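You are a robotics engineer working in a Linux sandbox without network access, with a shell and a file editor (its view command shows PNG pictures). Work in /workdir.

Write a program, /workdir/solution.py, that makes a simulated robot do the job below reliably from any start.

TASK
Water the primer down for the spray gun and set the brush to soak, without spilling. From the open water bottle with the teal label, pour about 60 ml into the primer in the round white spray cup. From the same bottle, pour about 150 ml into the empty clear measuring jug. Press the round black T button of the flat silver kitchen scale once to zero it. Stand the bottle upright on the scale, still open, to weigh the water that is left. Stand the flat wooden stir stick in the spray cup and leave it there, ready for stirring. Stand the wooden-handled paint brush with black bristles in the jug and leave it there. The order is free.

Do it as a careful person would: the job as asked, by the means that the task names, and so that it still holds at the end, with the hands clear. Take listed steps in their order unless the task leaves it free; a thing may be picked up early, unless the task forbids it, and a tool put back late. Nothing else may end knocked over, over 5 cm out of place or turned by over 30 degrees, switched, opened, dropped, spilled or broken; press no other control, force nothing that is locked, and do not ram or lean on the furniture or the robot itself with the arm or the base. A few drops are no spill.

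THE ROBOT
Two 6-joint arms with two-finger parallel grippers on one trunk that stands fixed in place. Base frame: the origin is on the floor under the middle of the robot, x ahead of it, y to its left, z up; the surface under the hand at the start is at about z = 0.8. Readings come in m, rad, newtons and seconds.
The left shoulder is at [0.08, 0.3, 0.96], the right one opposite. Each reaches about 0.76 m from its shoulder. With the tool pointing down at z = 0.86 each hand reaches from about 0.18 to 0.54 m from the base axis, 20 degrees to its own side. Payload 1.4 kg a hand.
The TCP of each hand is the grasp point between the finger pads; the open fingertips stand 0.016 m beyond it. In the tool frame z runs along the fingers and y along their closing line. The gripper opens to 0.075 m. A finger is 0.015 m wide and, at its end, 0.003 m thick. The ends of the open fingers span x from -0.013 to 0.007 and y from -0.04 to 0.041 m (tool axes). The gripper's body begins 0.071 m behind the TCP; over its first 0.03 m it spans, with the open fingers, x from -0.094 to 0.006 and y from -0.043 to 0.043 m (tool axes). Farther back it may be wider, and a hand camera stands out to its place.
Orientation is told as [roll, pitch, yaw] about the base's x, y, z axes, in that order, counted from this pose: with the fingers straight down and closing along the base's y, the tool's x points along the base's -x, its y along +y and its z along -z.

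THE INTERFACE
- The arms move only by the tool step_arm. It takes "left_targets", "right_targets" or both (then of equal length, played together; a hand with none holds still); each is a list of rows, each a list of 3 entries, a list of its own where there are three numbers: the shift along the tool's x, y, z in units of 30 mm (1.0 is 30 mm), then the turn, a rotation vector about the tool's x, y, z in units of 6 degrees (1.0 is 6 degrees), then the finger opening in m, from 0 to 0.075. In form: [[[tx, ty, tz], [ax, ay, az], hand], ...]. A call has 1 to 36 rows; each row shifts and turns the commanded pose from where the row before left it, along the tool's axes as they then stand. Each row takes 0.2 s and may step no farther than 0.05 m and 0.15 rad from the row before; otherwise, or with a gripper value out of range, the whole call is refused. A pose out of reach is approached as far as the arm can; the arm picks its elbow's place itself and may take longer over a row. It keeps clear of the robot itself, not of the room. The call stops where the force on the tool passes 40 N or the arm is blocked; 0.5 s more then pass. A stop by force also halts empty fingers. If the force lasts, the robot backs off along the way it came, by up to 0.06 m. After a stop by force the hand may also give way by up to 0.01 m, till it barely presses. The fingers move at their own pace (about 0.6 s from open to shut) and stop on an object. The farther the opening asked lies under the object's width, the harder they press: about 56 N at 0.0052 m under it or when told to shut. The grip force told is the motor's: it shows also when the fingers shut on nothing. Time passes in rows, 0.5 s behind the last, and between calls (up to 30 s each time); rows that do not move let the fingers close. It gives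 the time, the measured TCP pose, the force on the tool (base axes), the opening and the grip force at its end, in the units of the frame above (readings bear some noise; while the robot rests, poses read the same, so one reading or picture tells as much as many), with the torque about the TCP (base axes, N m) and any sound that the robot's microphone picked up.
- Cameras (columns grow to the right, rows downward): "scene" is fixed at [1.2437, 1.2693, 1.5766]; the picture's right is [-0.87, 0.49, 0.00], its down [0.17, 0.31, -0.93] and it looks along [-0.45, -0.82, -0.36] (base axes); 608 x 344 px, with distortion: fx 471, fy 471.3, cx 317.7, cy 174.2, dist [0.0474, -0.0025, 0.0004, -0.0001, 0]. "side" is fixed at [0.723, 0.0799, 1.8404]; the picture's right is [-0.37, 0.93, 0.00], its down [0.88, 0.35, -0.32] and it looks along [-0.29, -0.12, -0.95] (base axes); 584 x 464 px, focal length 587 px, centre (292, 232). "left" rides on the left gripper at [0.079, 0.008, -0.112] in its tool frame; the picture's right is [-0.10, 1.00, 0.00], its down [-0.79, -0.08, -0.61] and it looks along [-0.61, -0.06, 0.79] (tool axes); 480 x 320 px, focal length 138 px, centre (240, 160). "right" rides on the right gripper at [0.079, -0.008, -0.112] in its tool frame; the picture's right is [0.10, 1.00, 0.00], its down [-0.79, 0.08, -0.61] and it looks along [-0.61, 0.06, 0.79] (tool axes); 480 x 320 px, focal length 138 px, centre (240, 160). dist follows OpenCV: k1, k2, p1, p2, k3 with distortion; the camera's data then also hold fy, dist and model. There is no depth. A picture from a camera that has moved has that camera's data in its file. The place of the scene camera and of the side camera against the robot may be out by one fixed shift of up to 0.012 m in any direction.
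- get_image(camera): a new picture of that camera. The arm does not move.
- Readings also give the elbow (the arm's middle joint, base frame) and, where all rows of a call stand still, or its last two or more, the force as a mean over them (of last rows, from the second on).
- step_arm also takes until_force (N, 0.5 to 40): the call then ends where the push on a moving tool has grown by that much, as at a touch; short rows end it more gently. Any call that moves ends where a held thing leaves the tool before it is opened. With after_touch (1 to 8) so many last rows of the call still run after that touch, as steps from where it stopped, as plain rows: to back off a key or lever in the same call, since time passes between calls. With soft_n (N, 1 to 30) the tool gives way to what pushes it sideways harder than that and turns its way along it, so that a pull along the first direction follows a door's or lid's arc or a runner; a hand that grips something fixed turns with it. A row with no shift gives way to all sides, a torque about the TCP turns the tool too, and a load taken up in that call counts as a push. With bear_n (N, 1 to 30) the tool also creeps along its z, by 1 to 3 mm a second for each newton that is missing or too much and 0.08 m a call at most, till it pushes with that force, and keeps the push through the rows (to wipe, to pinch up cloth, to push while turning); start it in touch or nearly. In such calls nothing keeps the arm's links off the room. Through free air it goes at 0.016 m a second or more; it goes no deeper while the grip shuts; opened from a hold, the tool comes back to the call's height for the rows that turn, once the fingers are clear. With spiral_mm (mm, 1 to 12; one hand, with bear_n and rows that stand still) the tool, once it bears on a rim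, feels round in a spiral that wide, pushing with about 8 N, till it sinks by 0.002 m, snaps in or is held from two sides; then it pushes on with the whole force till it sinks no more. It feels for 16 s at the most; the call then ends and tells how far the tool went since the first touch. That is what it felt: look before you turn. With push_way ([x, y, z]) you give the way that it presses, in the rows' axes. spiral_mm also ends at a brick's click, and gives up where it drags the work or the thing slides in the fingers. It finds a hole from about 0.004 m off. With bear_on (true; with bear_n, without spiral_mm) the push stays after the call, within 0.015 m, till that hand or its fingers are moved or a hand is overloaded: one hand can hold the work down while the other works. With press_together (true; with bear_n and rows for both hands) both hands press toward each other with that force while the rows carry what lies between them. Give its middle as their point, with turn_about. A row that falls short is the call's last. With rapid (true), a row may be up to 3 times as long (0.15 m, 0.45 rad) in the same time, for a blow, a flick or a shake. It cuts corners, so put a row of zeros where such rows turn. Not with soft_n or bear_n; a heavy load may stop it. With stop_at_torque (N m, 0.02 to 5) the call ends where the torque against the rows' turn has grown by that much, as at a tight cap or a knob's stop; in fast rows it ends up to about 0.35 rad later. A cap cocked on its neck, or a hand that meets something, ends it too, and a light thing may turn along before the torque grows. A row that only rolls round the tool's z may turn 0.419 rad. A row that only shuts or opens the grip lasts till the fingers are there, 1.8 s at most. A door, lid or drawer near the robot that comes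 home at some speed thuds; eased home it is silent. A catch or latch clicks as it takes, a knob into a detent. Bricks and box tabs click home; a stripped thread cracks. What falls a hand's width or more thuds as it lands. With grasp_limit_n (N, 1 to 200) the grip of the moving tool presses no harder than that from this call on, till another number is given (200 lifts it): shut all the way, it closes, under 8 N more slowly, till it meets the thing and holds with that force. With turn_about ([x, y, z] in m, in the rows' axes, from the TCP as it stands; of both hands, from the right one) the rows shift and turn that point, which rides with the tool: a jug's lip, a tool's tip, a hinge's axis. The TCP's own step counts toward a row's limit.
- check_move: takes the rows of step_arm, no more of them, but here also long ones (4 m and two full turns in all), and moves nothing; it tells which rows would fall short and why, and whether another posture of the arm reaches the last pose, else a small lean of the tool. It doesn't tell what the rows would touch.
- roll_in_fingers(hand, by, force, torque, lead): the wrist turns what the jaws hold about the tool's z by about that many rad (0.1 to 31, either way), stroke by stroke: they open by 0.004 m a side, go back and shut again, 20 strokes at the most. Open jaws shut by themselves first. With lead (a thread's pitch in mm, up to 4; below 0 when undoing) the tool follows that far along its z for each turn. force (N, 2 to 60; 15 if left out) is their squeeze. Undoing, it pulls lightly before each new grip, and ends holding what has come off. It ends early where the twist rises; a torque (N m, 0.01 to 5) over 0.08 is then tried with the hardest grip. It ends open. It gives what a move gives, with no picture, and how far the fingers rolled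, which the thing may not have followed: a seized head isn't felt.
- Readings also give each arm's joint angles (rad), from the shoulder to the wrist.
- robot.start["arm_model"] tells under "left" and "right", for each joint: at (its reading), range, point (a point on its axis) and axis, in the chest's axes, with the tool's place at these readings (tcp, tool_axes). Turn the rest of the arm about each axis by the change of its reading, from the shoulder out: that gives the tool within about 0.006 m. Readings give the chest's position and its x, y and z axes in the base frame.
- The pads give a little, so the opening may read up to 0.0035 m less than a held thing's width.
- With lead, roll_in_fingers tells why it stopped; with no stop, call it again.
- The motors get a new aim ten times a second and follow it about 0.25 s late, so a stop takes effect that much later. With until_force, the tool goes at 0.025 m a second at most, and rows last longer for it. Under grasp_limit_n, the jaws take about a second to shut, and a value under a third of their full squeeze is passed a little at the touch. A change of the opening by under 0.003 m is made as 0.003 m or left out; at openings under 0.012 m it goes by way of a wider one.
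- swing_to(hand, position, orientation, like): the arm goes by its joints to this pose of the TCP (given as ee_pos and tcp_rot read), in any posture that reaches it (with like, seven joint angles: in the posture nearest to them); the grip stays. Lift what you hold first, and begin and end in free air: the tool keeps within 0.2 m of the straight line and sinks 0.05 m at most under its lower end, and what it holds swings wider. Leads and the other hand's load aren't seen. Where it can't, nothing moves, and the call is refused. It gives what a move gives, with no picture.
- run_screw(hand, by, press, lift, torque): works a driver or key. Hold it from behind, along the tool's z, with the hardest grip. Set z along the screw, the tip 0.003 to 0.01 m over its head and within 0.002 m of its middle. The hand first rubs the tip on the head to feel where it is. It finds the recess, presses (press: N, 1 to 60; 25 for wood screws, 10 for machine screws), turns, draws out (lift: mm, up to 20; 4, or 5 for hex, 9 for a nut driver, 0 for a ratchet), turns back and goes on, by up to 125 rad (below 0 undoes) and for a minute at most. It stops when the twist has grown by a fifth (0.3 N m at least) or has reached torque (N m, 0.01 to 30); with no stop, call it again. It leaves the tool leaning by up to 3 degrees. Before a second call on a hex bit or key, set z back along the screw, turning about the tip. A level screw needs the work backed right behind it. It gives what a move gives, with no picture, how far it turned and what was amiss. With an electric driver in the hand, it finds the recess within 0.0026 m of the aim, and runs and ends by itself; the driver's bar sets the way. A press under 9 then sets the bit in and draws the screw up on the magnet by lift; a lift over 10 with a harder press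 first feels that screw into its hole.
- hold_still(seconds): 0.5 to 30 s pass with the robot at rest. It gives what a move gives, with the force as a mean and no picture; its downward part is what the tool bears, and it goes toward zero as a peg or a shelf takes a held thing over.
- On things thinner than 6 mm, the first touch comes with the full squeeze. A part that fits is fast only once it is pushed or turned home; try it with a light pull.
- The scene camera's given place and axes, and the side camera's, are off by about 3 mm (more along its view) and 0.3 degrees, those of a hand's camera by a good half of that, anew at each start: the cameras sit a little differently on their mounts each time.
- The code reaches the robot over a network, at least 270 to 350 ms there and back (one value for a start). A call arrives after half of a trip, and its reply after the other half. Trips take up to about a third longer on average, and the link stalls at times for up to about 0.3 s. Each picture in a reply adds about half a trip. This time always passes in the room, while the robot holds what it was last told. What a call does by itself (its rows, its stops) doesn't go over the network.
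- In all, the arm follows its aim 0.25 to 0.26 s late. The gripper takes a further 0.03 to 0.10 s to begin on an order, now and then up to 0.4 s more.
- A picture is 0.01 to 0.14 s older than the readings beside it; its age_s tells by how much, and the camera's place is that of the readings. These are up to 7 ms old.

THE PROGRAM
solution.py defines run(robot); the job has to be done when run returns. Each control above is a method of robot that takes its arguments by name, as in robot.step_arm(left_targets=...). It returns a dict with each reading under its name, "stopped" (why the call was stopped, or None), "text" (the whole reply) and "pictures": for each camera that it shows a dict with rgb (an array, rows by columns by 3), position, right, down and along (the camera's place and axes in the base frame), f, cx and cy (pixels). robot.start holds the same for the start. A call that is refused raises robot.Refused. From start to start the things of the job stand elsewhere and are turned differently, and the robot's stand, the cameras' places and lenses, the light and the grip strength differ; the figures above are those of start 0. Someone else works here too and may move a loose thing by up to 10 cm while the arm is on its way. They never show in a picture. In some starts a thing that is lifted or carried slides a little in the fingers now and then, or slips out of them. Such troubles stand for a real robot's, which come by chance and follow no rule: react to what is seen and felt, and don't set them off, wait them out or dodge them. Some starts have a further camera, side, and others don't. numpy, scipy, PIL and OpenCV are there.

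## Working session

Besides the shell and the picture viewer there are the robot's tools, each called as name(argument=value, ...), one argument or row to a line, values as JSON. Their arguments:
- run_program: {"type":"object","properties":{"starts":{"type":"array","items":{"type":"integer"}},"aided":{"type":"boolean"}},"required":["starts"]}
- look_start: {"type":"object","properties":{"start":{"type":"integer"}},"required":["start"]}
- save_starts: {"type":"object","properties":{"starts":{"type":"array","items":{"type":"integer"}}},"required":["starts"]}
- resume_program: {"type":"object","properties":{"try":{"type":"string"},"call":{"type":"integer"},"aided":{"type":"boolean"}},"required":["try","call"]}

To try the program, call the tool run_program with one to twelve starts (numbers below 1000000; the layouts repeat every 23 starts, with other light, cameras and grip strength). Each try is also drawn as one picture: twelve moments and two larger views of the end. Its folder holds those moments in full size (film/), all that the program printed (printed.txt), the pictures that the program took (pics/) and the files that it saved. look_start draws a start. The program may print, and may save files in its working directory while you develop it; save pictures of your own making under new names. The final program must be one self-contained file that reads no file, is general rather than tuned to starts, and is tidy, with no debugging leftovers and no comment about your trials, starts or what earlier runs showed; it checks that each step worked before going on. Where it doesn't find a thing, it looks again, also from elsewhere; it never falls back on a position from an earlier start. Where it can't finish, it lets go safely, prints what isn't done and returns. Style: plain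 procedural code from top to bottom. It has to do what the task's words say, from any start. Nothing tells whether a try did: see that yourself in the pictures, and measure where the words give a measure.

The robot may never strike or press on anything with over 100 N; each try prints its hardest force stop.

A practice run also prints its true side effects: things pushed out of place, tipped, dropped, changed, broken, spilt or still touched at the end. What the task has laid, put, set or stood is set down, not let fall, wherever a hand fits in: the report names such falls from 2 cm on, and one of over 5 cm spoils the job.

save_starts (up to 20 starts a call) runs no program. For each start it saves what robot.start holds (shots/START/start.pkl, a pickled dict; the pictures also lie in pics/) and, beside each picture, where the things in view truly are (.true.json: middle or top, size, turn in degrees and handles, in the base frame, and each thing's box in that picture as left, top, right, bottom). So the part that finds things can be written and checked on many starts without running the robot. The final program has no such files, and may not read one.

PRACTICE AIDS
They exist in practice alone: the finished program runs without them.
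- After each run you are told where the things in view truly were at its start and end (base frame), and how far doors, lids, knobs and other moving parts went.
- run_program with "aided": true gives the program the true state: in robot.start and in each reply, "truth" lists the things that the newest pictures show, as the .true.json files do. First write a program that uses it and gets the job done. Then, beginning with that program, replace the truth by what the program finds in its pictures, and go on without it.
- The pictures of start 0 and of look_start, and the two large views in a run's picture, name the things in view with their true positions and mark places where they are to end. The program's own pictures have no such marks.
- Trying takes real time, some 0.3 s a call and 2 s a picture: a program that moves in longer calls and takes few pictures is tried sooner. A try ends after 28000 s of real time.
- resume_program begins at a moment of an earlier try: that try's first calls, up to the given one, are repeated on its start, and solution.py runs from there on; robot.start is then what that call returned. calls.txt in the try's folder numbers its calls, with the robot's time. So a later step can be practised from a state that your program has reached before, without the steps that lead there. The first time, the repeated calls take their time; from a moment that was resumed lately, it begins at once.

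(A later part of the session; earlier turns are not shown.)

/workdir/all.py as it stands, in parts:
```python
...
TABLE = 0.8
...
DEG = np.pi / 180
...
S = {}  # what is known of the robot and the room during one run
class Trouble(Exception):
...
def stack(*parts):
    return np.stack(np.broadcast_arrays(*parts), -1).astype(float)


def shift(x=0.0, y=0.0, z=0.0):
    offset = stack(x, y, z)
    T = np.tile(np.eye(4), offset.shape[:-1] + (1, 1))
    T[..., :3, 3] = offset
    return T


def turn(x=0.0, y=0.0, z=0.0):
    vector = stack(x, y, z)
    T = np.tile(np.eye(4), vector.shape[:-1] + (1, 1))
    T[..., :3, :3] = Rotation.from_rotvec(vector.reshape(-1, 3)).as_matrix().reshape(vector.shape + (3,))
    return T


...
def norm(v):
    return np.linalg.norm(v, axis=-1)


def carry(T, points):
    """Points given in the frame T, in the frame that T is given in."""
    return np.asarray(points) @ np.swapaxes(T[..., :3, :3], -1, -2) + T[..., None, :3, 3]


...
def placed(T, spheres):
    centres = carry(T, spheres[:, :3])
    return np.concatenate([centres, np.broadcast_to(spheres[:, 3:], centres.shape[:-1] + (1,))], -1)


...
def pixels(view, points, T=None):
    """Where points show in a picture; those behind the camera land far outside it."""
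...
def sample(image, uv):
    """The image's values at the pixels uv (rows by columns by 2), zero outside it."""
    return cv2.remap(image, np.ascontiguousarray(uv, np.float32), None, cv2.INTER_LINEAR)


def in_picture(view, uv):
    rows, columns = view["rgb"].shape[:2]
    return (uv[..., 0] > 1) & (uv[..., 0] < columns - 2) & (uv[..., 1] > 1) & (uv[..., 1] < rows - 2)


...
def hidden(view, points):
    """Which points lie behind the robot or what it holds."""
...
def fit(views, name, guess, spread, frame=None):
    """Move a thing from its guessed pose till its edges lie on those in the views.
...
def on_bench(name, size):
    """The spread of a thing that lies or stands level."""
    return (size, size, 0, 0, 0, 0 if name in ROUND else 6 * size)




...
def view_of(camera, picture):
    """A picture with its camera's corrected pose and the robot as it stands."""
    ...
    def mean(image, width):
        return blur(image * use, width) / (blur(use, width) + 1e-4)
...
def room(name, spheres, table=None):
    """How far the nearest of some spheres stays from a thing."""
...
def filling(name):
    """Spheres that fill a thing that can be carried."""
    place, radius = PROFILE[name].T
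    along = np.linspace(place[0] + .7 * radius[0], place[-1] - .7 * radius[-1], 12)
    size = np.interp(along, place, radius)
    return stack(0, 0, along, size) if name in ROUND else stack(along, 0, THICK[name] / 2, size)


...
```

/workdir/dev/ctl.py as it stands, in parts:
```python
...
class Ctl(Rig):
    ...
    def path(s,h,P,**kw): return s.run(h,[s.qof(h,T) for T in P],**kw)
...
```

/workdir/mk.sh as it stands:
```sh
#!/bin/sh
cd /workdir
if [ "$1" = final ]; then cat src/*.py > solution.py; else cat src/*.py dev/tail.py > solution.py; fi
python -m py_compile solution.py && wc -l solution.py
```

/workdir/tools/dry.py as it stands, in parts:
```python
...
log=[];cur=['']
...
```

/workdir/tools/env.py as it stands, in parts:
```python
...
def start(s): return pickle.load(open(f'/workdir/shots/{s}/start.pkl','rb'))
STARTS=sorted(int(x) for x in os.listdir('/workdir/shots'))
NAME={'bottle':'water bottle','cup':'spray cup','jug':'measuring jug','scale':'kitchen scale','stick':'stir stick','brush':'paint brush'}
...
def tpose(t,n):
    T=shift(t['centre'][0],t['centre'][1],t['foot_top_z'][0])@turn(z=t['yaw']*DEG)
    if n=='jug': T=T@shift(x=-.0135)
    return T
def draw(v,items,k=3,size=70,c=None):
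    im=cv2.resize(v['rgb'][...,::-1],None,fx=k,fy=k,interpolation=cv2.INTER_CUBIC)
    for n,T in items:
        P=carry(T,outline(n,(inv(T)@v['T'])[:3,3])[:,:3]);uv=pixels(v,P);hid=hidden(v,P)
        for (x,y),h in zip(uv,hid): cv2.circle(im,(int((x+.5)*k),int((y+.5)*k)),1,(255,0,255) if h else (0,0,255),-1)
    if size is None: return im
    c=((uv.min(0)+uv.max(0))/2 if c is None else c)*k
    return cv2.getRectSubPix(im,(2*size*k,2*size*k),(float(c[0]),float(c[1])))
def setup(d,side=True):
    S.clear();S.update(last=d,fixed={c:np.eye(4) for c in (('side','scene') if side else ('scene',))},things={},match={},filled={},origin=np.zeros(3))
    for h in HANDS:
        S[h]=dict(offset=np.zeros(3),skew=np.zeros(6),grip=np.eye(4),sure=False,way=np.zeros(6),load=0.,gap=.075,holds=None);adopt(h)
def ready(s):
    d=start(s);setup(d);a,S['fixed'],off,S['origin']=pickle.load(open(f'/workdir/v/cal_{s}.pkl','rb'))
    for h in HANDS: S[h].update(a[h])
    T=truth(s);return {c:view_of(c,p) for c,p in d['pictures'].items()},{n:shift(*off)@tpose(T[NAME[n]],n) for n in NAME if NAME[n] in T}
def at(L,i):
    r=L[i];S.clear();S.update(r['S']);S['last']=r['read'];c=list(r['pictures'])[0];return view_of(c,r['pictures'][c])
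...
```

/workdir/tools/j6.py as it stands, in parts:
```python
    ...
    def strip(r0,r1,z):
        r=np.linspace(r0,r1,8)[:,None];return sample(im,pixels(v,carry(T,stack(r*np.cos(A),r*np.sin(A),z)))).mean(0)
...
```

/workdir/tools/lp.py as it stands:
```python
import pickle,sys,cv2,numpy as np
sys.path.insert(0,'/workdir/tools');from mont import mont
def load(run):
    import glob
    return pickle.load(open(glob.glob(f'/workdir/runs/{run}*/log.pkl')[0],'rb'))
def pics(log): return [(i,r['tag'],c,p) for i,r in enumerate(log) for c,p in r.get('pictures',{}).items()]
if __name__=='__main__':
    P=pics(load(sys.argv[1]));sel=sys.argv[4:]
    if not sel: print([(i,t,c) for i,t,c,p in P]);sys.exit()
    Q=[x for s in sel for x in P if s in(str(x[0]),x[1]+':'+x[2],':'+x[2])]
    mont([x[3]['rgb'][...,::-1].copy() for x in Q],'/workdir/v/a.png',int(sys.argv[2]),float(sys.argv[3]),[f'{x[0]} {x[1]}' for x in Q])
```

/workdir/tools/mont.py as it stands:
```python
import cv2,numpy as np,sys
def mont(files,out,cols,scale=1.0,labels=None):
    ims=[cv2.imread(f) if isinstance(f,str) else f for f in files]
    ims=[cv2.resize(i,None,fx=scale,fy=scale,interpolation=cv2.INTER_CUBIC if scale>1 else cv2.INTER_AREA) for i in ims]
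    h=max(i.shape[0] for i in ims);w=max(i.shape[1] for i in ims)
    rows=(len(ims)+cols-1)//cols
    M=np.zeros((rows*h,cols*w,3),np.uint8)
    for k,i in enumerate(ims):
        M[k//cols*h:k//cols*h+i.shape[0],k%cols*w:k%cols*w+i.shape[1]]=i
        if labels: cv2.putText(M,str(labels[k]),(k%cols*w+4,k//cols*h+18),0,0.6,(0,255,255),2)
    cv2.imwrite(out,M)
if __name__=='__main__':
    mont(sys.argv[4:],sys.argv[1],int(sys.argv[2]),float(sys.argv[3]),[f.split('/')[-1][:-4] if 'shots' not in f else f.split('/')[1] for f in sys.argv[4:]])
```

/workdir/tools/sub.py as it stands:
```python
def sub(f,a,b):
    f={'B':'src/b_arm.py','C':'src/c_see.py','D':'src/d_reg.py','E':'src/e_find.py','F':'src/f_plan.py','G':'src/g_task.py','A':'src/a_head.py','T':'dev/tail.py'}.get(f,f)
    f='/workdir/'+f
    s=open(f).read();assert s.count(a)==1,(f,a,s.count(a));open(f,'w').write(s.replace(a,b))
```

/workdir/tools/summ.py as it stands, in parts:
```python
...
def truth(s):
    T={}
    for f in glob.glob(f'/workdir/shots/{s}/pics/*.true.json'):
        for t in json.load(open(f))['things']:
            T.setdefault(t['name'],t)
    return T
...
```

```bash
cd /workdir && python - <<'E'
import sys; sys.path.insert(0,'tools')
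from sub import sub
sub('E','''def seek(views, name, near, radius):''','''def fit_standing(views, name, guess, size):
    """Fit a thing that is on the bench. Wood grain can mimic the brush's outline, but not its black end."""
    pose, match, seen = fit(views, name, guess, on_bench(name, size))
    if name == "brush":
        spots, shades = carry(pose, stack(np.linspace(.065, .1, 8), 0, .011)), []
        for view in views:
            uv = pixels(view, spots)
            colours = sample(view["rgb"], uv[None])[0, in_picture(view, uv) & ~hidden(view, spots)]
            shades.extend(colours.mean(1) / np.median(view["rgb"]))
        if shades and np.percentile(shades, 25) > .55:
            match /= 2
    return pose, match, seen


def seek(views, name, near, radius):''')
sub('E','fit(views, name, guess, on_bench(name, .005))','fit_standing(views, name, guess, .005)')
sub('E','fit(views, name, known, on_bench(name, .004))','fit_standing(views, name, known, .004)')
E
cd tools && cat > u3.py <<'E'
from env import *
import re
def shade(views,pose):
    spots,sh=carry(pose, stack(np.linspace(.065, .1, 8), 0, .011)), []
    for view in views:
        uv = pixels(view, spots)
        sh.extend(sample(view["rgb"], uv[None])[0, in_picture(view, uv) & ~hidden(view, spots)].mean(1) / np.median(view["rgb"]))
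    return np.percentile(sh,25) if sh else np.nan
o=[];o2=[]
for s in STARTS:
    d=start(s);setup(d);T=truth(s)
    if 'paint brush' not in T: continue
    P=tpose(T['paint brush'],'brush')
    V=[view_of(c,d['pictures'][c]) for c in('side','scene')]
    P=max((P@turn(z=a) for a in np.arange(4)*np.pi/2),key=lambda Q:fit(V,'brush',Q,on_bench('brush',.005))[1])
    P=fit(V,'brush',P,on_bench('brush',.005))[0]
    o.append(shade(V[:1],P));o2.append(shade(V[1:],P))
print(np.sort(o).round(2));print(np.sort(o2).round(2))
L=pickle.load(open('/workdir/runs/040_start4607/log.pkl','rb'));V=[at(L,235),at(L,236)];print('phantom',shade(V,L[237]['S']['things']['brush']),seek(V,'brush',S['things']['jug'],.22)[1])
E
python u3.py; sed -n 1,80p dry.py
```

```text
[0.05 0.06 0.07 0.07 0.07 0.07 0.08 0.08 0.08 0.08 0.08 0.08 0.08 0.09 0.09 0.09 0.09 0.09 0.09 0.09 0.09 0.09 0.09 0.09 0.09 0.1  0.1  0.1  0.1  0.1  0.1  0.1  0.1  0.1  0.1  0.1  0.1  0.1  0.11
 0.11 0.11 0.11 0.11 0.11 0.11 0.11 0.11 0.11 0.11 0.11 0.11 0.11 0.12 0.12 0.12 0.12 0.12 0.12 0.12 0.12 0.12 0.13 0.13 0.13 0.13 0.14 0.14 0.14 0.14 0.14 0.14 0.15 0.15 0.16 0.19  nan  nan  nan
  nan  nan]
[0.1  0.1  0.1  0.1  0.1  0.11 0.11 0.11 0.11 0.12 0.12 0.12 0.12 0.12 0.12 0.12 0.12 0.13 0.13 0.13 0.13 0.13 0.13 0.13 0.14 0.14 0.14 0.15 0.15 0.15 0.15 0.15 0.15 0.15 0.15 0.15 0.16 0.16 0.16
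 0.16 0.16 0.17 0.17 0.17 0.17 0.17 0.18 0.18 0.18 0.18 0.18 0.19 0.19 0.19 0.19 0.19 0.2  0.2  0.2  0.21 0.21 0.21 0.21 0.22 0.22 0.22 0.25 0.28 0.3  0.32 0.32 0.33 0.35 0.36 0.7  1.02 1.13 1.58
  nan  nan]
phantom 1.258849557522124 0.22477699098742554
# kinematic dry run of the whole job on true layouts
from env import *
import traceback
log=[];cur=['']
def fake_follow(hand,path,gap=None,load=None,**o):
    if (path<LOW-.02).any() or (path>HIGH+.02).any(): raise Trouble('reach '+str(path.min(0).round(2))+str(path.max(0).round(2)))
    a=S[hand];a['q']=path[-1];a['gap']=a['gap'] if gap is None else np.ravel(gap)[-1]
    Q=np.stack([path,solve(hand,shift(*-S['origin'])@tool(hand,path))]).reshape(-1,6);M.append(np.minimum(Q-LOW,HIGH-Q).min(0))
    T=links(hand,path[-1])[-1];a['command']=T
    T=shift(z=max(0,TABLE-(tool(hand,path[-1])@(0,0,TIP,1))[2]))@T
    S['last']={**S['last'],hand+'_ee_pos':T[:3,3],hand+'_tcp_rot':Rotation.from_matrix((T@DOWN)[:3,:3]).as_euler('xyz'),'text':'click',hand+'_opening':a['gap'] or W[0]}
W=[.055];g=[0];M=[]
class R:
    Refused=KeyError
    def swing_to(s,**k): return S['last']

_ch=cheapest
def ch(cost,*r,**k):
    v,c=_ch(cost,*r,**k);log.append((sys._getframe(1).f_code.co_name if sys._getframe(1).f_code.co_name!='plan' else sys._getframe(2).f_code.co_name,v,c));return v,c
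_shut=shut
def sh(hand,name,force,widths): W[0]=np.mean(widths);_shut(hand,name,force,widths)
G.update(follow=fake_follow,cheapest=ch,shut=sh,look=lambda c:{},fixed_views=lambda:[],survey=lambda v:[],sight=lambda *a:None,check_hold=lambda *a:None,seek=lambda *a:(None,0),
  fit=lambda *a:(None,),read_display=lambda *a:round(g[0]))
_pour=pour
def po(v):
    _pour(v)
    if S['pouring']: g[0]-=round(S['pouring'][1])
G['pour']=po
verbose='-v' in sys.argv
for s in [int(x) for x in sys.argv[1:] if x[0]!='-']:
    _,things=ready(s);S.update(things=things,doubted={},robot=R(),clicked=False,poured=dict.fromkeys(WANTED,0),pouring=None,bias=0.,match=dict.fromkeys(NAME,1));g[0]=346;log.clear();M.clear();t0=time.time();o=''
    if '-f' in sys.argv: things['bottle']=things['scale']@shift(*PAN)
    for h in HANDS: G['glide'](h,shift(z=.1)@target(h),.03);G['park'](h)
    for f in (G['zero_scale'],G['share_water'],lambda:G['stand_in']('stick','cup'),lambda:G['stand_in']('brush','jug'))[2*('-f' in sys.argv):]:
        try: f()
        except Trouble as e: o+=f' TROUBLE {e} in {[x.name for x in traceback.extract_tb(sys.exc_info()[2])][-4:-1]}';[S[h].update(holds=None) for h in HANDS];[G['adopt'](h) for h in HANDS]
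    if verbose:
        for n,v,c in log: print('  ',n,v.round(3) if len(v)<9 else '',round(c,2))
    K={};k=0
    while k<len(log):
        n=log[k][0];m={'best_hold':2,'best_move':4}.get(n,1);j=min(range(k,k+m),key=lambda j:log[j][2]);K.setdefault(n,[]).append(log[j][2])
        if n=='best_move': o+=f' mv{j-k}{log[j][1].round(2)}'
        if n=='take_bottle' and len(K[n])==1 and log[j][2]>.5: o+=f' bot{log[j][1].round(3)}'
        k+=m
    print(s,s%23,' '.join(f'{n[:9]}:{max(c):.1f}' if n[:4]!='best' else f'{n[5:]}:{np.round(c,1)}' for n,c in K.items() if n not in('read_scale',)),'min',np.min(M,0)[2:].round(2),o,f'{time.time()-t0:.0f}s',flush=True)
```

```bash
cd /workdir/tools && cat > u4.py <<'E'
from env import *
for s in range(23):
    T=truth(s);sc=np.array(T['kitchen scale']['centre'][:2]) if 'kitchen scale' in T else None
    o=f'{s:2d} scale {sc} '
    for n in('bottle','cup','jug','stick','brush'):
        t=T.get(NAME[n]);o+=f' {n[:3]} {(np.array(t["centre"][:2])-sc).round(3)}' + (f'{t["yaw"]:.0f}' if n in('stick','jug') else '') if t else ' -'
    b=T['water bottle']['centre'];o+=f' reach {np.hypot(b[0]-.08,b[1]-.3):.3f} {np.hypot(b[0]-.08,b[1]+.3):.3f}'
    print(o)
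E
python u4.py; nproc
```

```text
 0 scale [0.54 0.18]  bot [ 0.164 -0.144] cup [-0.008 -0.174] jug [ 0.059 -0.356]6 sti [-0.12 -0.2 ]-90 bru [-0.121 -0.495] reach 0.678 0.709
 1 scale [0.54 0.28]  bot [ 0.183 -0.131] cup [ 0.037 -0.195] jug [ 0.03  -0.405]-90 sti [-0.152 -0.156]92 bru [-0.121 -0.495] reach 0.660 0.784
 2 scale [0.49 0.28]  bot [ 0.276 -0.089] cup [-0.017 -0.207] jug [ 0.07  -0.414]85 sti [-0.16  -0.222]93 bru [-0.121 -0.495] reach 0.695 0.844
 3 scale [0.49 0.23]  bot [ 0.207 -0.167] cup [ 0.053 -0.196] jug [ 0.078 -0.384]2 sti [-0.12 -0.2 ]-90 bru [-0.121 -0.495] reach 0.661 0.716
 4 scale [0.49 0.23]  bot [ 0.211 -0.179] cup [ 0.049 -0.216] jug [ 0.042 -0.391]-179 sti [-0.094 -0.267]98 bru [-0.121 -0.495] reach 0.669 0.713
 5 scale [0.54 0.23]  bot [ 0.238 -0.073] cup [ 0.071 -0.214] jug [ 0.03  -0.405]-90 sti [-0.157 -0.262]-86 bru [-0.121 -0.495] reach 0.712 0.834
 6 scale [0.59 0.28]  bot [ 0.16  -0.228] cup [-0.005 -0.195] jug [ 0.003 -0.369]-161 sti [-0.12 -0.2 ]-90 bru [-0.121 -0.495] reach 0.714 0.757
 7 scale [0.44 0.23]  bot [ 0.242 -0.149] cup [ 0.029 -0.185] jug [ 0.022 -0.346]176 sti [-0.113 -0.257]-89 bru [-0.121 -0.495] reach 0.641 0.712
 8 scale [0.44 0.13]  bot [ 0.248 -0.029] cup [ 0.026 -0.187] jug [ 0.043 -0.346]5 sti [-0.163 -0.223]-96 bru [-0.121 -0.495] reach 0.640 0.728
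 9 scale [0.49 0.28]  bot [ 0.263 -0.085] cup [ 0.061 -0.21 ] jug [ 0.03  -0.405]-90 sti [-0.12 -0.2 ]-90 bru [-0.121 -0.495] reach 0.681 0.835
10 scale [0.44 0.23]  bot [ 0.219 -0.213] cup [-0.024 -0.181] jug [ 0.03  -0.405]-90 sti [-0.168 -0.168]96 bru [-0.121 -0.495] reach 0.644 0.660
11 scale [0.54 0.28]  bot [ 0.187 -0.064] cup [ 0.017 -0.205] jug [ 0.025 -0.394]179 sti [-0.154 -0.161]-85 bru [-0.121 -0.495] reach 0.652 0.828
12 scale [0.49 0.28]  bot [ 0.278 -0.131] cup [ 0.008 -0.19 ] jug [ 0.084 -0.389]180 sti [-0.12 -0.2 ]-90 bru [-0.121 -0.495] reach 0.704 0.822
13 scale [0.54 0.23]  bot [ 0.282 -0.058] cup [-0.034 -0.183] jug [ 0.059 -0.365]-158 sti [-0.169 -0.205]-86 bru [-0.121 -0.495] reach 0.753 0.879
14 scale [0.54 0.23]  bot [ 0.178 -0.143] cup [-0.018 -0.206] jug [ 0.03  -0.405]-90 sti [-0.12 -0.2 ]-90 bru [-0.121 -0.495] reach 0.673 0.746
15 scale [0.49 0.28]  bot [ 0.249 -0.075] cup [ 0.081 -0.195] jug [ 0.058 -0.362]-10 sti [-0.12 -0.2 ]-90 bru [-0.121 -0.495] reach 0.666 0.830
16 scale [0.49 0.28]  bot [ 0.298 -0.077] cup [ 0.072 -0.208] jug [ 0.072 -0.473]90 sti [-0.12 -0.2 ]-90 bru [-0.121 -0.495] reach 0.715 0.868
17 scale [0.44 0.18]  bot [ 0.235 -0.179] cup [ 0.042 -0.195] jug [ 0.057 -0.366]-13 sti [-0.12 -0.2 ]-90 bru [-0.121 -0.495] reach 0.666 0.667
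18 scale [0.54 0.33]  bot [ 0.236 -0.074] cup [-0.047 -0.189] jug [ 0.068 -0.374]176 sti [-0.167 -0.159]-95 bru [-0.121 -0.495] reach 0.697 0.891
19 scale [0.54 0.23]  bot [ 0.203 -0.218] cup [ 0.027 -0.219] jug [ 0.03  -0.405]-90 sti [-0.146 -0.25 ]80 bru [-0.121 -0.495] reach 0.723 0.733
20 scale [0.54 0.23]  bot [ 0.181 -0.168] cup [ 0.064 -0.192] jug [-0.007 -0.382]2 sti [-0.16  -0.212]91 bru [-0.121 -0.495] reach 0.684 0.736
21 scale [0.49 0.33]  bot [ 0.28  -0.074] cup [ 0.061 -0.193] jug [ 0.03  -0.405]-90 sti [-0.128 -0.242]-65 bru [-0.121 -0.495] reach 0.691 0.886
22 scale [0.59 0.18]  bot [ 0.175 -0.118] cup [ 0.01  -0.202] jug [ 0.034 -0.377]-15 sti [-0.121 -0.279]77 bru [-0.121 -0.495] reach 0.725 0.775
2
```

```bash
cd /workdir/tools && python - <<'E'
t=open('dry.py').read()
t=t.replace("    _,things=ready(s);","""    if s>=1000: things=synth(s)
    else: _,things=ready(s)
    """)
t=t.replace("verbose='-v' in sys.argv","""def synth(s):
    r=np.random.default_rng(s);_,T=ready(s%23);off=T['scale'][:3,3]-tpose(truth(s%23)['kitchen scale'],'scale')[:3,3]
    while True:
        sc=np.array([r.choice([.44,.49,.54,.59]),r.choice([.13,.18,.23,.28,.33])]);u=r.uniform
        P=dict(bottle=(u(.15,.30),u(-.23,-.02)),cup=(u(-.05,.085),u(-.225,-.17)),jug=(u(-.01,.085),u(-.475,-.345)),stick=(u(-.17,-.09),u(-.285,-.15)))
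        d=lambda a,b:norm(np.subtract(P[a],P[b]))
        yaw=r.choice([-90,90])+np.clip(r.normal(0,10),-25,25)
        N={n:shift(*sc+p,TABLE)for n,p in P.items()};N['stick']=N['stick']@turn(z=yaw*DEG)
        for n in('scale','brush'): N[n]=shift(*sc-(T['scale'][:2,3]))@T[n]@shift(z=-off[2])
        S['things']=N;F=placed(N['stick'],filling('stick'))
        if .63<norm(sc+P['bottle']-(.08,.3))<.745 and d('bottle','cup')>.115 and d('cup','jug')>.155 and d('bottle','jug')>.12 and min(room(n,F) for n in('cup','jug','scale','brush'))>.005 and F[:,0].min()>sc[0]-.2: break
    print('   ',s,sc,{n:np.round(p,3).tolist() for n,p in P.items()},round(yaw),round(norm(sc+P['bottle']-(.08,.3)),3))
    return {n:shift(*off)@p for n,p in N.items()}
verbose='-v' in sys.argv""")
open('dry.py','w').write(t)
E
export OMP_NUM_THREADS=1 OPENBLAS_NUM_THREADS=1; (python dry.py $(seq 1000 1029) > /tmp/dry_a.txt 2>&1 &) ; (python dry.py $(seq 1030 1059) > /tmp/dry_b.txt 2>&1 &) ; sleep 75; cat /tmp/dry_a.txt /tmp/dry_b.txt | cut -c1-260; cd /workdir; touch dev/noside; ./mk.sh
```

```text
    1000 [0.44 0.23] {'bottle': [0.241, -0.131], 'cup': [-0.023, -0.196], 'jug': [0.008, -0.438], 'stick': [-0.11, -0.211]} -80 0.633
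1000 11 travel:0.9 zero_scal:0.0 take_bott:0.3 stand_bot:0.1 pour:4.9 hold:[   3.9 2102.5    0.2] pick:7.5 stand_in:0.0 move:[6.4] min [0.36 0.07 0.19 0.22]  mv2[ 0.03 -0.31  0.22 -0.85  0.03 -0.07] 19s
    1001 [0.49 0.18] {'bottle': [0.215, -0.123], 'cup': [0.058, -0.203], 'jug': [0.065, -0.385], 'stick': [-0.138, -0.201]} -84 0.671
1001 12 travel:2.9 zero_scal:0.0 take_bott:0.4 stand_bot:0.0 pour:4.9 hold:[ 0.  27.4  0.3] pick:0.0 stand_in:0.1 move:[0.7] min [0.6  0.05 0.21 0.4 ]  mv2[ 0.03  0.03  0.21 -0.72  0.    0.04] 19s
    1002 [0.54 0.18] {'bottle': [0.204, -0.073], 'cup': [0.003, -0.206], 'jug': [0.043, -0.451], 'stick': [-0.16, -0.172]} 80 0.691
1002 13 travel:1.5 zero_scal:0.0 take_bott:1.2 stand_bot:0.0 pour:399.7 hold:[   0.  1964.1    0.2] pick:3.9 stand_in:0.0 move:[1.4] min [0.59 0.06 0.21 0.75]  TROUBLE no room to pour in ['share_water', 'po', 'pour'] bot[-0.267  0.256  0.112] mv2[ 0.03 -0.18  
    1003 [0.54 0.18] {'bottle': [0.256, -0.049], 'cup': [0.003, -0.219], 'jug': [0.041, -0.406], 'stick': [-0.104, -0.27]} -107 0.736
1003 14 travel:1.0 zero_scal:0.0 take_bott:4.1 stand_bot:0.1 pour:5.5 hold:[ 580.9    1.2 1355.1    0.3] move:[13.   1.3] pick:0.7 stand_in:0.1 min [0.43 0.04 0.18 0.43]  bot[-0.237  0.089  0.125] mv2[ 0.07 -0.04  0.05  0.43  0.   -0.  ] mv2[ 0.03 -0.18  0.21 
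    1030 [0.59 0.28] {'bottle': [0.231, -0.061], 'cup': [0.079, -0.182], 'jug': [0.011, -0.417], 'stick': [-0.12, -0.253]} 100 0.745
1030 18 travel:1.5 zero_scal:0.0 take_bott:8.7 stand_bot:0.2 pour:4.9 hold:[   4.1    0.  1674.8    0.3] move:[1.1 3.2] pick:2.5 stand_in:0.0 min [0.23 0.08 0.19 0.27]  bot[-0.088  0.066  0.125] mv0[ 0.05 -0.01  0.07 -0.88  0.    0.02] mv2[ 0.03 -0.35  0.29 -1
    1031 [0.44 0.28] {'bottle': [0.259, -0.173], 'cup': [-0.025, -0.184], 'jug': [0.065, -0.409], 'stick': [-0.119, -0.155]} 105 0.649
1031 19 travel:1.2 zero_scal:0.0 take_bott:0.7 stand_bot:0.3 pour:4.9 hold:[  6.4 980.3   0.2] move:[10.6  0.2] pick:1.3 stand_in:0.0 min [0.66 0.09 0.19 0.2 ]  mv0[-0.12 -0.03  0.07 -1.38  0.06 -0.16] mv2[ 0.03 -0.07  0.21 -0.26  0.   -0.03] 20s
    1032 [0.54 0.13] {'bottle': [0.206, -0.139], 'cup': [0.066, -0.172], 'jug': [-0.001, -0.395], 'stick': [-0.111, -0.212]} 101 0.734
1032 20 travel:1.7 zero_scal:0.0 take_bott:13.6 stand_bot:0.0 pour:6.7 hold:[   0.1 1087.     0.2] pick:2.4 stand_in:0.0 move:[4.3] min [0.31 0.09 0.23 0.18]  bot[-0.596  0.057  0.125] mv2[ 0.03 -0.35  0.21 -1.5   0.   -0.02] 19s
1602 solution.py
```

run_program(
  starts=[4618,4607,4623,4626,4628,4632],
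)

```text
start 4618: the program ran to its end; ended at 296 s after 68 calls; force stops 0; side effects: none; picture: runs/041_start4618/film.png
truly, at the start (base frame, m): kitchen scale tare button middle [0.454, 0.275, 0.819], slid to -0.0 (shut 0.0, open 0.002); water bottle middle [0.776, 0.256, 0.9], turned 130.0 degrees; spray cup middle [0.493, 0.141, 0.859], turned 26.0 degrees; measuring jug middle [0.608, -0.044, 0.873], turned 176.0 degrees; kitchen scale pan top [0.558, 0.33, 0.818], turned -90.0 degrees; stir stick middle [0.373, 0.171, 0.802], turned -95.0 degrees; paint brush middle [0.419, -0.165, 0.808], turned -180.0 degrees; water bottle cap middle [0.41, 0.37, 0.805], turned -90.0 degrees; kitchen scale middle [0.54, 0.33, 0.809], turned -90.0 degrees
truly, at the end (base frame, m): kitchen scale tare button middle [0.454, 0.275, 0.819], slid to -0.0 (shut 0.0, open 0.002); water bottle middle [0.566, 0.322, 0.917], turned 161.0 degrees; spray cup middle [0.524, 0.159, 0.859], turned 5.0 degrees; measuring jug middle [0.608, -0.044, 0.873], turned 176.0 degrees; kitchen scale pan top [0.558, 0.33, 0.818], turned -90.0 degrees; stir stick middle [0.373, 0.171, 0.802], turned -95.0 degrees; paint brush middle [0.419, -0.165, 0.808], turned -180.0 degrees; water bottle cap middle [0.41, 0.37, 0.805], turned -90.0 degrees; kitchen scale middle [0.54, 0.33, 0.809], turned -90.0 degrees
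truly, parts that move: kitchen scale tare button slides from 0 (shut) to 2 (open) mm: -0 at the start, -0 to 2 on the way, -0 at the end
Mishap: the brush has been moved
Mishap: no room to move the arm
Mishap: no room to move the arm
Mishap: no room to move the arm
Mishap: no room to move the arm
Mishap: no room to move the arm
Mishap: no room to move the arm
Mishap: no room to move the arm
Mishap: no room to move the arm
Not done: pouring and weighing the water
Mishap: no room to move the arm
Mishap: no room to move the arm
Mishap: no room to move the arm
Mishap: no room to move the arm
Mishap: no room to move the arm
Mishap: no room to move the arm
Mishap: no room to move the arm
Mishap: no room to move the arm
Not done: standing the stick in the cup
Mishap: no room to move the arm
Mishap: no room to move the arm
Mishap: no room to move the arm
Mishap: no room to move the arm
Mishap: no room to move the arm
Mishap: no room to move the arm
Mishap: no room to move the arm
Mishap: no room to move the arm
Not done: standing the brush in the jug
By the scale, the jug got 0 ml and the cup 0 ml.

start 4607: the program ran to its end; ended at 564 s after 127 calls; force stops 0; side effects: none; picture: runs/041_start4607/film.png
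truly, at the start (base frame, m): kitchen scale tare button middle [0.354, 0.175, 0.819], slid to -0.0 (shut 0.0, open 0.002); water bottle middle [0.682, 0.081, 0.9], turned -138.0 degrees; spray cup middle [0.469, 0.045, 0.859], turned -4.0 degrees; measuring jug middle [0.462, -0.116, 0.872], turned 176.0 degrees; kitchen scale pan top [0.458, 0.23, 0.818], turned -90.0 degrees; stir stick middle [0.327, -0.027, 0.802], turned -89.0 degrees; paint brush middle [0.319, -0.265, 0.808], turned -180.0 degrees; kitchen scale middle [0.44, 0.23, 0.809], turned -90.0 degrees; water bottle cap middle [0.31, 0.27, 0.805], turned -90.0 degrees; paint can key middle [0.834, 0.271, 0.803], turned -51.0 degrees
truly, at the end (base frame, m): kitchen scale tare button middle [0.354, 0.175, 0.819], slid to -0.0 (shut 0.0, open 0.002); water bottle middle [0.682, 0.081, 0.9], turned -138.0 degrees; spray cup middle [0.469, 0.045, 0.859], turned -4.0 degrees; measuring jug middle [0.462, -0.116, 0.872], turned 176.0 degrees; kitchen scale pan top [0.458, 0.23, 0.818], turned -90.0 degrees; stir stick middle [0.36, -0.066, 0.802], turned -89.0 degrees; paint brush middle [0.319, -0.265, 0.808], turned -180.0 degrees; kitchen scale middle [0.44, 0.23, 0.809], turned -90.0 degrees; paint can key middle [0.834, 0.271, 0.803], turned -51.0 degrees; water bottle cap middle [0.31, 0.27, 0.805], turned -90.0 degrees; dust sheet middle [0.925, 0.0, 0.8], its own corners [[0.525, 0.62, 0.8], [0.525, -0.62, 0.8], [1.325, -0.62, 0.8], [1.325, 0.62, 0.8]], 100% lying open
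truly, parts that move: kitchen scale tare button slides from 0 (shut) to 2 (open) mm: -0 at the start, -0 to 2 on the way, -0 at the end
Mishap: the stick has been moved
Mishap: the brush has been moved
Mishap: the brush has been moved
Mishap: the brush has been moved
Mishap: the brush has been moved
Mishap: the brush has been moved
Mishap: the brush has been moved
Mishap: no room to move the arm
Mishap: no room to move the arm
Mishap: no room to move the arm
Mishap: no room to move the arm
Mishap: no room to move the arm
Mishap: no room to move the arm
Mishap: no room to move the arm
Mishap: no room to move the arm
Not done: pouring and weighing the water
Mishap: no room to move the arm
Mishap: no room to move the arm
Mishap: no room to move the arm
Mishap: no room to move the arm
Mishap: no room to move the arm
Mishap: no room to move the arm
Mishap: no room to move the arm
Mishap: no room to move the arm
Not done: standing the stick in the cup
Mishap: no room to move the arm
Mishap: no room to move the arm
Mishap: no room to move the arm
Mishap: no room to move the arm
Mishap: no room to move the arm
Mishap: no room to move the arm
Mishap: no room to move the arm
Mishap: no room to move the arm
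Not done: standing the brush in the jug
Mishap: the stick has been moved
Mishap: the stick has been moved
Mishap: the stick has been moved
Mishap: the stick has been moved
Mishap: the stick has been moved
Mishap: the stick has been moved
Mishap: the stick has been moved
Mishap: the stick has been moved
Not done: leaving the bottle on the scale
By the scale, the jug got 0 ml and the cup 0 ml.

start 4623: the program ran to its end; ended at 337 s after 104 calls; force stops 0; side effects: spray cup was pushed out of place; picture: runs/041_start4623/film.png
truly, at the start (base frame, m): kitchen scale tare button middle [0.454, 0.125, 0.819], slid to -0.0 (shut 0.0, open 0.002); water bottle middle [0.704, 0.036, 0.9], turned -119.0 degrees; spray cup middle [0.532, 0.006, 0.859], turned -175.0 degrees; measuring jug middle [0.599, -0.176, 0.873], turned 6.0 degrees; kitchen scale pan top [0.558, 0.18, 0.818], turned -90.0 degrees; stir stick middle [0.42, -0.02, 0.802], turned -90.0 degrees; paint brush middle [0.419, -0.315, 0.808], turned -180.0 degrees; water bottle cap middle [0.41, 0.22, 0.805], turned -90.0 degrees; kitchen scale middle [0.54, 0.18, 0.809], turned -90.0 degrees
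truly, at the end (base frame, m): kitchen scale tare button middle [0.454, 0.125, 0.819], slid to -0.0 (shut 0.0, open 0.002); water bottle middle [0.568, 0.185, 0.917], turned -89.0 degrees; spray cup middle [0.583, -0.02, 0.859], turned 163.0 degrees; measuring jug middle [0.599, -0.176, 0.873], turned 6.0 degrees; kitchen scale pan top [0.558, 0.18, 0.818], turned -90.0 degrees; stir stick middle [0.42, -0.02, 0.802], turned -90.0 degrees; paint brush middle [0.013, -0.183, 0.054], turned -11.0 degrees; water bottle cap middle [0.41, 0.22, 0.805], turned -90.0 degrees; kitchen scale middle [0.54, 0.18, 0.809], turned -90.0 degrees
truly, parts that move: kitchen scale tare button slides from 0 (shut) to 2 (open) mm: -0 at the start, -0 to 2 on the way, -0 at the end
Mishap: no room to move the arm
Mishap: no room to move the arm
Mishap: no room to move the arm
Mishap: no room to move the arm
Mishap: no room to move the arm
Mishap: no room to move the arm
Mishap: no room to move the arm
Mishap: no room to move the arm
Not done: pouring and weighing the water
Mishap: no room to move the arm
Mishap: no room to move the arm
Mishap: no room to move the arm
Mishap: no room to move the arm
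Mishap: no room to move the arm
Mishap: no room to move the arm
Mishap: no room to move the arm
Mishap: no room to move the arm
Not done: standing the stick in the cup
Mishap: the bottle is not seen where it was
Mishap: the cup has been moved
Mishap: the scale is not seen where it was
By the scale, the jug got 0 ml and the cup 0 ml.

start 4626: the program ran to its end; ended at 515 s after 136 calls; force stops 0; side effects: spray cup was pushed out of place; picture: runs/041_start4626/film.png
truly, at the start (base frame, m): kitchen scale tare button middle [0.404, 0.175, 0.819], slid to -0.0 (shut 0.0, open 0.002); water bottle middle [0.697, 0.063, 0.9], turned 111.0 degrees; spray cup middle [0.543, 0.034, 0.86], turned -18.0 degrees; measuring jug middle [0.568, -0.154, 0.873], turned 2.0 degrees; kitchen scale pan top [0.508, 0.23, 0.818], turned -90.0 degrees; stir stick middle [0.37, 0.03, 0.802], turned -90.0 degrees; paint brush middle [0.369, -0.265, 0.808], turned -180.0 degrees; water bottle cap middle [0.36, 0.27, 0.805], turned -90.0 degrees; kitchen scale middle [0.49, 0.23, 0.809], turned -90.0 degrees
truly, at the end (base frame, m): kitchen scale tare button middle [0.404, 0.175, 0.819], slid to -0.0 (shut 0.0, open 0.002); water bottle middle [0.517, 0.236, 0.917], turned 129.0 degrees; spray cup middle [0.678, -0.024, 0.86], turned -21.0 degrees; measuring jug middle [0.568, -0.154, 0.873], turned 2.0 degrees; kitchen scale pan top [0.508, 0.23, 0.818], turned -90.0 degrees; stir stick middle [0.37, 0.03, 0.802], turned -90.0 degrees; paint brush middle [0.369, -0.265, 0.808], turned -180.0 degrees; water bottle cap middle [0.36, 0.27, 0.805], turned -90.0 degrees; kitchen scale middle [0.49, 0.23, 0.809], turned -90.0 degrees
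truly, parts that move: kitchen scale tare button slides from 0 (shut) to 2 (open) mm: -0 at the start, -0 to 2 on the way, -0 at the end
Mishap: no room to move the arm
Mishap: no room to move the arm
Mishap: no room to move the arm
Mishap: no room to move the arm
Mishap: no room to move the arm
Mishap: no room to move the arm
Mishap: no room to move the arm
Mishap: no room to move the arm
Not done: pouring and weighing the water
Mishap: no room to move the arm
Mishap: no room to move the arm
Mishap: no room to move the arm
Mishap: no room to move the arm
Mishap: no room to move the arm
Mishap: no room to move the arm
Mishap: no room to move the arm
Mishap: no room to move the arm
Not done: standing the stick in the cup
Mishap: no room to move the arm
Mishap: no room to move the arm
Mishap: no room to move the arm
Mishap: no room to move the arm
Mishap: no room to move the arm
Mishap: no room to move the arm
Mishap: no room to move the arm
Mishap: no room to move the arm
Not done: standing the brush in the jug
Mishap: the bottle is not seen where it was
Mishap: the arm was stopped: stopped in row 8 (left hand): the held thing left the tool; the commanded pose is now the measured one
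Mishap: the jug has been moved
Mishap: the arm was stopped: stopped in row 7 (left hand): the held thing left the tool; the commanded pose is now the measured one
Mishap: the bottle is not seen where it was
Mishap: the fingers missed the bottle
Mishap: the bottle is not seen where it was
By the scale, the jug got 0 ml and the cup 0 ml.

start 4628: the program ran to its end; ended at 562 s after 179 calls; force stops 0; side effects: spilled 138 ml or g; spilled 19 ml, which were soaked up; something was spilt; picture: runs/041_start4628/film.png
truly, at the start (base frame, m): kitchen scale tare button middle [0.454, 0.175, 0.819], slid to -0.0 (shut 0.0, open 0.002); water bottle middle [0.778, 0.157, 0.9], turned -77.0 degrees; spray cup middle [0.611, 0.016, 0.86], turned -119.0 degrees; measuring jug middle [0.57, -0.175, 0.872], turned -90.0 degrees; kitchen scale pan top [0.558, 0.23, 0.818], turned -90.0 degrees; stir stick middle [0.383, -0.032, 0.802], turned -86.0 degrees; paint brush middle [0.419, -0.265, 0.808], turned -180.0 degrees; water bottle cap middle [0.41, 0.27, 0.805], turned -90.0 degrees; kitchen scale middle [0.54, 0.23, 0.809], turned -90.0 degrees
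truly, at the end (base frame, m): kitchen scale tare button middle [0.454, 0.175, 0.819], slid to -0.0 (shut 0.0, open 0.002); water bottle middle [0.56, 0.23, 0.918], turned 22.0 degrees; spray cup middle [0.611, 0.016, 0.86], turned -119.0 degrees; measuring jug middle [0.57, -0.175, 0.872], turned -90.0 degrees; kitchen scale pan top [0.558, 0.23, 0.818], turned -90.0 degrees; stir stick middle [0.474, -0.025, 0.802], turned -113.0 degrees; paint brush middle [0.419, -0.265, 0.808], turned -180.0 degrees; water bottle cap middle [0.41, 0.27, 0.805], turned -90.0 degrees; kitchen scale middle [0.54, 0.23, 0.809], turned -90.0 degrees
truly, parts that move: kitchen scale tare button slides from 0 (shut) to 2 (open) mm: -0 at the start, -0 to 1.3 on the way, -0 at the end
Mishap: the jug has been moved
Mishap: no room to take the brush
Mishap: no room to take the brush
Mishap: no room to take the brush
Mishap: no room to take the brush
Mishap: no room to take the brush
Mishap: no room to take the brush
Mishap: no room to take the brush
Mishap: no room to take the brush
Not done: standing the brush in the jug
By the scale, the jug got 157 ml and the cup 64 ml.

start 4632: the program ran to its end; ended at 340 s after 83 calls; force stops 0; side effects: none; picture: runs/041_start4632/film.png
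truly, at the start (base frame, m): kitchen scale tare button middle [0.404, 0.225, 0.819], slid to -0.0 (shut 0.0, open 0.002); water bottle middle [0.753, 0.195, 0.9], turned -165.0 degrees; spray cup middle [0.551, 0.07, 0.86], turned -41.0 degrees; measuring jug middle [0.52, -0.125, 0.872], turned -90.0 degrees; kitchen scale pan top [0.508, 0.28, 0.818], turned -90.0 degrees; stir stick middle [0.37, 0.08, 0.802], turned -90.0 degrees; paint brush middle [0.369, -0.215, 0.808], turned -180.0 degrees; water bottle cap middle [0.36, 0.32, 0.805], turned -90.0 degrees; kitchen scale middle [0.49, 0.28, 0.809], turned -90.0 degrees
truly, at the end (base frame, m): kitchen scale tare button middle [0.404, 0.225, 0.819], slid to -0.0 (shut 0.0, open 0.002); water bottle middle [0.52, 0.286, 0.917], turned -127.0 degrees; spray cup middle [0.551, 0.069, 0.86], turned -42.0 degrees; measuring jug middle [0.52, -0.125, 0.872], turned -90.0 degrees; kitchen scale pan top [0.508, 0.28, 0.818], turned -90.0 degrees; stir stick middle [0.37, 0.08, 0.802], turned -90.0 degrees; paint brush middle [0.369, -0.215, 0.808], turned -180.0 degrees; water bottle cap middle [0.36, 0.32, 0.805], turned -90.0 degrees; kitchen scale middle [0.49, 0.28, 0.809], turned -90.0 degrees
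truly, parts that move: kitchen scale tare button slides from 0 (shut) to 2 (open) mm: -0 at the start, -0 to 1.5 on the way, -0 at the end
Mishap: no room to move the arm
Mishap: no room to move the arm
Mishap: no room to move the arm
Mishap: no room to move the arm
Mishap: no room to move the arm
Mishap: no room to move the arm
Mishap: no room to move the arm
Mishap: no room to move the arm
Not done: pouring and weighing the water
Mishap: no room to move the arm
Mishap: no room to move the arm
Mishap: no room to move the arm
Mishap: no room to move the arm
Mishap: no room to move the arm
Mishap: no room to move the arm
Mishap: no room to move the arm
Mishap: no room to move the arm
Not done: standing the stick in the cup
Mishap: no room to move the arm
Mishap: no room to move the arm
Mishap: no room to move the arm
Mishap: no room to move the arm
Mishap: no room to move the arm
Mishap: no room to move the arm
Mishap: no room to move the arm
Mishap: no room to move the arm
Not done: standing the brush in the jug
Mishap: the fingers have slid up to the bottle's shoulder
By the scale, the jug got 0 ml and the cup 0 ml.
```

```bash
cd /workdir/tools && cat > u5.py <<'E'
from env import *
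import re
TR={4618:18,4607:7,4623:0,4626:3,4628:5,4632:9}
ims=[]
for s,l in TR.items():
    L=pickle.load(open(glob.glob(f'/workdir/runs/041_start{s}/log.pkl')[0],'rb'));T=truth(l)
    i=next(i for i,r in enumerate(L) if r['S'].get('things'))
    th=L[i]['S']['things'];m=L[i]['S']['match']
    print(s,' '.join(f'{n[:3]} {m[n]:.2f} '+(str(((th[n][:2,3]-tpose(T[NAME[n]],n)[:2,3])*1e3).round().astype(int)) if n in th else '--') for n in NAME))
    j=next(j for j,r in enumerate(L) if r['tag']=='get_image');v=at(L,j)
    ims.append(cv2.resize(draw(v,list(th.items()),k=2,size=None),(740,420),interpolation=cv2.INTER_AREA))
    print('   ',[x.strip() for x in open(f'/workdir/runs/041_start{s}/out.txt') if x.strip().startswith('cal')][:3])
cv2.imwrite('/workdir/v/u5.png',np.vstack([np.hstack(ims[k:k+2]) for k in (0,2,4)]))
E
python u5.py; grep -h TROUBLE /tmp/dry_a.txt /tmp/dry_b.txt | cut -c1-300; cat /tmp/dry_[ab].txt | grep -c '^10'
```

```text
4618 bot 0.70 [ 3 -4] cup 0.00 -- jug 0.00 -- sca 0.84 [ 12 -12] sti 0.00 -- bru 0.00 --
    ['cal left None [0 0 0] [0. 0. 0.] q=0.16', 'cal right None [20 -3 -3] [0.8 0.3 2.6] q=0.46', 'cal left None [21  4  1] [ 2.7 -0.8 -3. ] q=0.24']
4607 bot 0.47 [ 13 -11] cup 0.00 -- jug 0.00 -- sca 0.87 [-1 15] sti 0.00 -- bru 0.00 --
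    ['cal left None [ 1  3 -1] [ 0.5 -0.1  3.9] q=0.35', 'cal right None [0 0 0] [0. 0. 0.] q=0.05', 'cal left None [-2  7 -4] [ 0.2 -0.2  3.8] q=0.34']
4623 bot 0.69 [-4  3] cup 0.00 -- jug 0.00 -- sca 0.91 [0 2] sti 0.00 -- bru 0.65 [-4 12]
    ['cal left None [0 0 0] [0. 0. 0.] q=0.17', 'cal right None [12  7 -4] [ 2.9 -0.5 -4.9] q=0.34', 'cal left None [ 9  1 -4] [ 1.7 -0.9 -1.9] q=0.32']
4626 bot 0.35 [  4 -23] cup 0.00 -- jug 0.00 -- sca 0.71 [27  8] sti 0.75 [25  9] bru 0.52 [28 32]
    ['cal left None [0 0 0] [0. 0. 0.] q=0.12', 'cal right None [0 0 0] [0. 0. 0.] q=0.16', 'cal left None [ 3  0 -2] [-3.4  1.7 -0.5] q=0.30']
4628 bot 0.66 [ 14 -10] cup 0.58 [ 21 -14] jug 0.00 -- sca 0.69 [ 24 -19] sti 0.85 [25 -9] bru 0.59 [16 -5]
    ['cal left None [0 0 0] [0. 0. 0.] q=0.13', 'cal right None [ 18 -16  -1] [0.  2.6 4.1] q=0.35', 'cal left None [15  9  0] [-1.9 -1.9  0.9] q=0.25']
4632 bot 0.80 [ 0 -2] cup 0.00 -- jug 0.00 -- sca 0.87 [4 3] sti 0.77 [-3 -7] bru 0.00 --
    ['cal left None [-3 -3 -3] [-0.7  0.4  2.5] q=0.29', 'cal right None [0 0 0] [0. 0. 0.] q=0.12', 'cal left None [-5 -5 -3] [-0.8  0.1  2.5] q=0.30']
1002 13 travel:1.5 zero_scal:0.0 take_bott:1.2 stand_bot:0.0 pour:399.7 hold:[   0.  1964.1    0.2] pick:3.9 stand_in:0.0 move:[1.4] min [0.59 0.06 0.21 0.75]  TROUBLE no room to pour in ['share_water', 'po', 'pour'] bot[-0.267  0.256  0.112] mv2[ 0.03 -0.18  0.21 -1.11  0.    0.03] 10s
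1004 15 travel:2.2 zero_scal:0.0 take_bott:5.7 stand_bot:0.0 pour:647.2 hold:[   0.9 1380.4    0.3] pick:1.6 stand_in:0.0 move:[1.8] min [0.42 0.02 0.22 0.88]  TROUBLE no room to pour in ['share_water', 'po', 'pour'] bot[-0.789  0.127  0.125] mv2[ 0.03 -0.14  0.25 -1.2   0.    0.07] 9s
1010 21 travel:1.3 zero_scal:0.0 take_bott:1.8 stand_bot:0.0 pour:443.2 hold:[   0.  1338.7    0.4] pick:0.6 stand_in:0.1 move:[1.8] min [0.56 0.09 0.23 0.64]  TROUBLE no room to pour in ['share_water', 'po', 'pour'] bot[-0.275  0.201  0.118] mv2[ 0.03 -0.03  0.24  1.31  0.   -0.01] 51s
1021 9 travel:2.5 zero_scal:0.0 take_bott:0.9 stand_bot:0.0 pour:374.4 hold:[ 2.  27.2  1.3] pick:0.4 stand_in:1.1 move:[1.6] min [0.58 0.1  0.2  0.9 ]  TROUBLE no room to pour in ['share_water', 'po', 'pour'] bot[-0.275  0.29   0.109] mv2[ 0.03  0.01  0.21 -1.12  0.    0.07] 16s
1022 10 travel:1.4 zero_scal:0.0 take_bott:4.2 stand_bot:0.0 pour:383.9 hold:[   0.  1411.7    1. ] pick:0.9 stand_in:0.9 move:[1.7] min [0.55 0.1  0.17 0.6 ]  TROUBLE no room to pour in ['share_water', 'po', 'pour'] bot[-0.68   0.181  0.125] mv2[ 0.03 -0.13  0.23 -1.26  0.    0.03] 18s
1041 6 travel:1.6 zero_scal:0.0 take_bott:0.4 stand_bot:0.0 pour:383.9 hold:[   0.1 1697.     0.2] pick:1.9 stand_in:0.0 move:[1.2] min [0.64 0.1  0.22 0.73]  TROUBLE no room to pour in ['share_water', 'po', 'pour'] mv2[ 0.03 -0.15  0.21 -0.98  0.    0.04] 51s
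1043 8 travel:1.8 zero_scal:0.0 take_bott:1.6 stand_bot:0.0 pour:435.3 hold:[   0.  1843.6    0.2] pick:3.5 stand_in:0.0 move:[1.1] min [0.56 0.11 0.23 0.32]  TROUBLE no room to pour in ['share_water', 'po', 'pour'] bot[-0.352  0.169  0.114] mv2[ 0.03 -0.15  0.21 -1.    0.    0.02] 23s
1055 20 travel:1.3 zero_scal:0.0 take_bott:319.0 stand_bot:0.0 pour:376.2 hold:[   0.1 2302.3    0.2] pick:6.9 stand_in:0.0 move:[2.8] min [0.47 0.09 0.21 0.26]  TROUBLE no room to pour in ['share_water', 'po', 'pour'] bot[-0.291 -0.047  0.125] mv2[ 0.03 -0.35  0.24 -1.3   0.   -0.02] 13s
60
```

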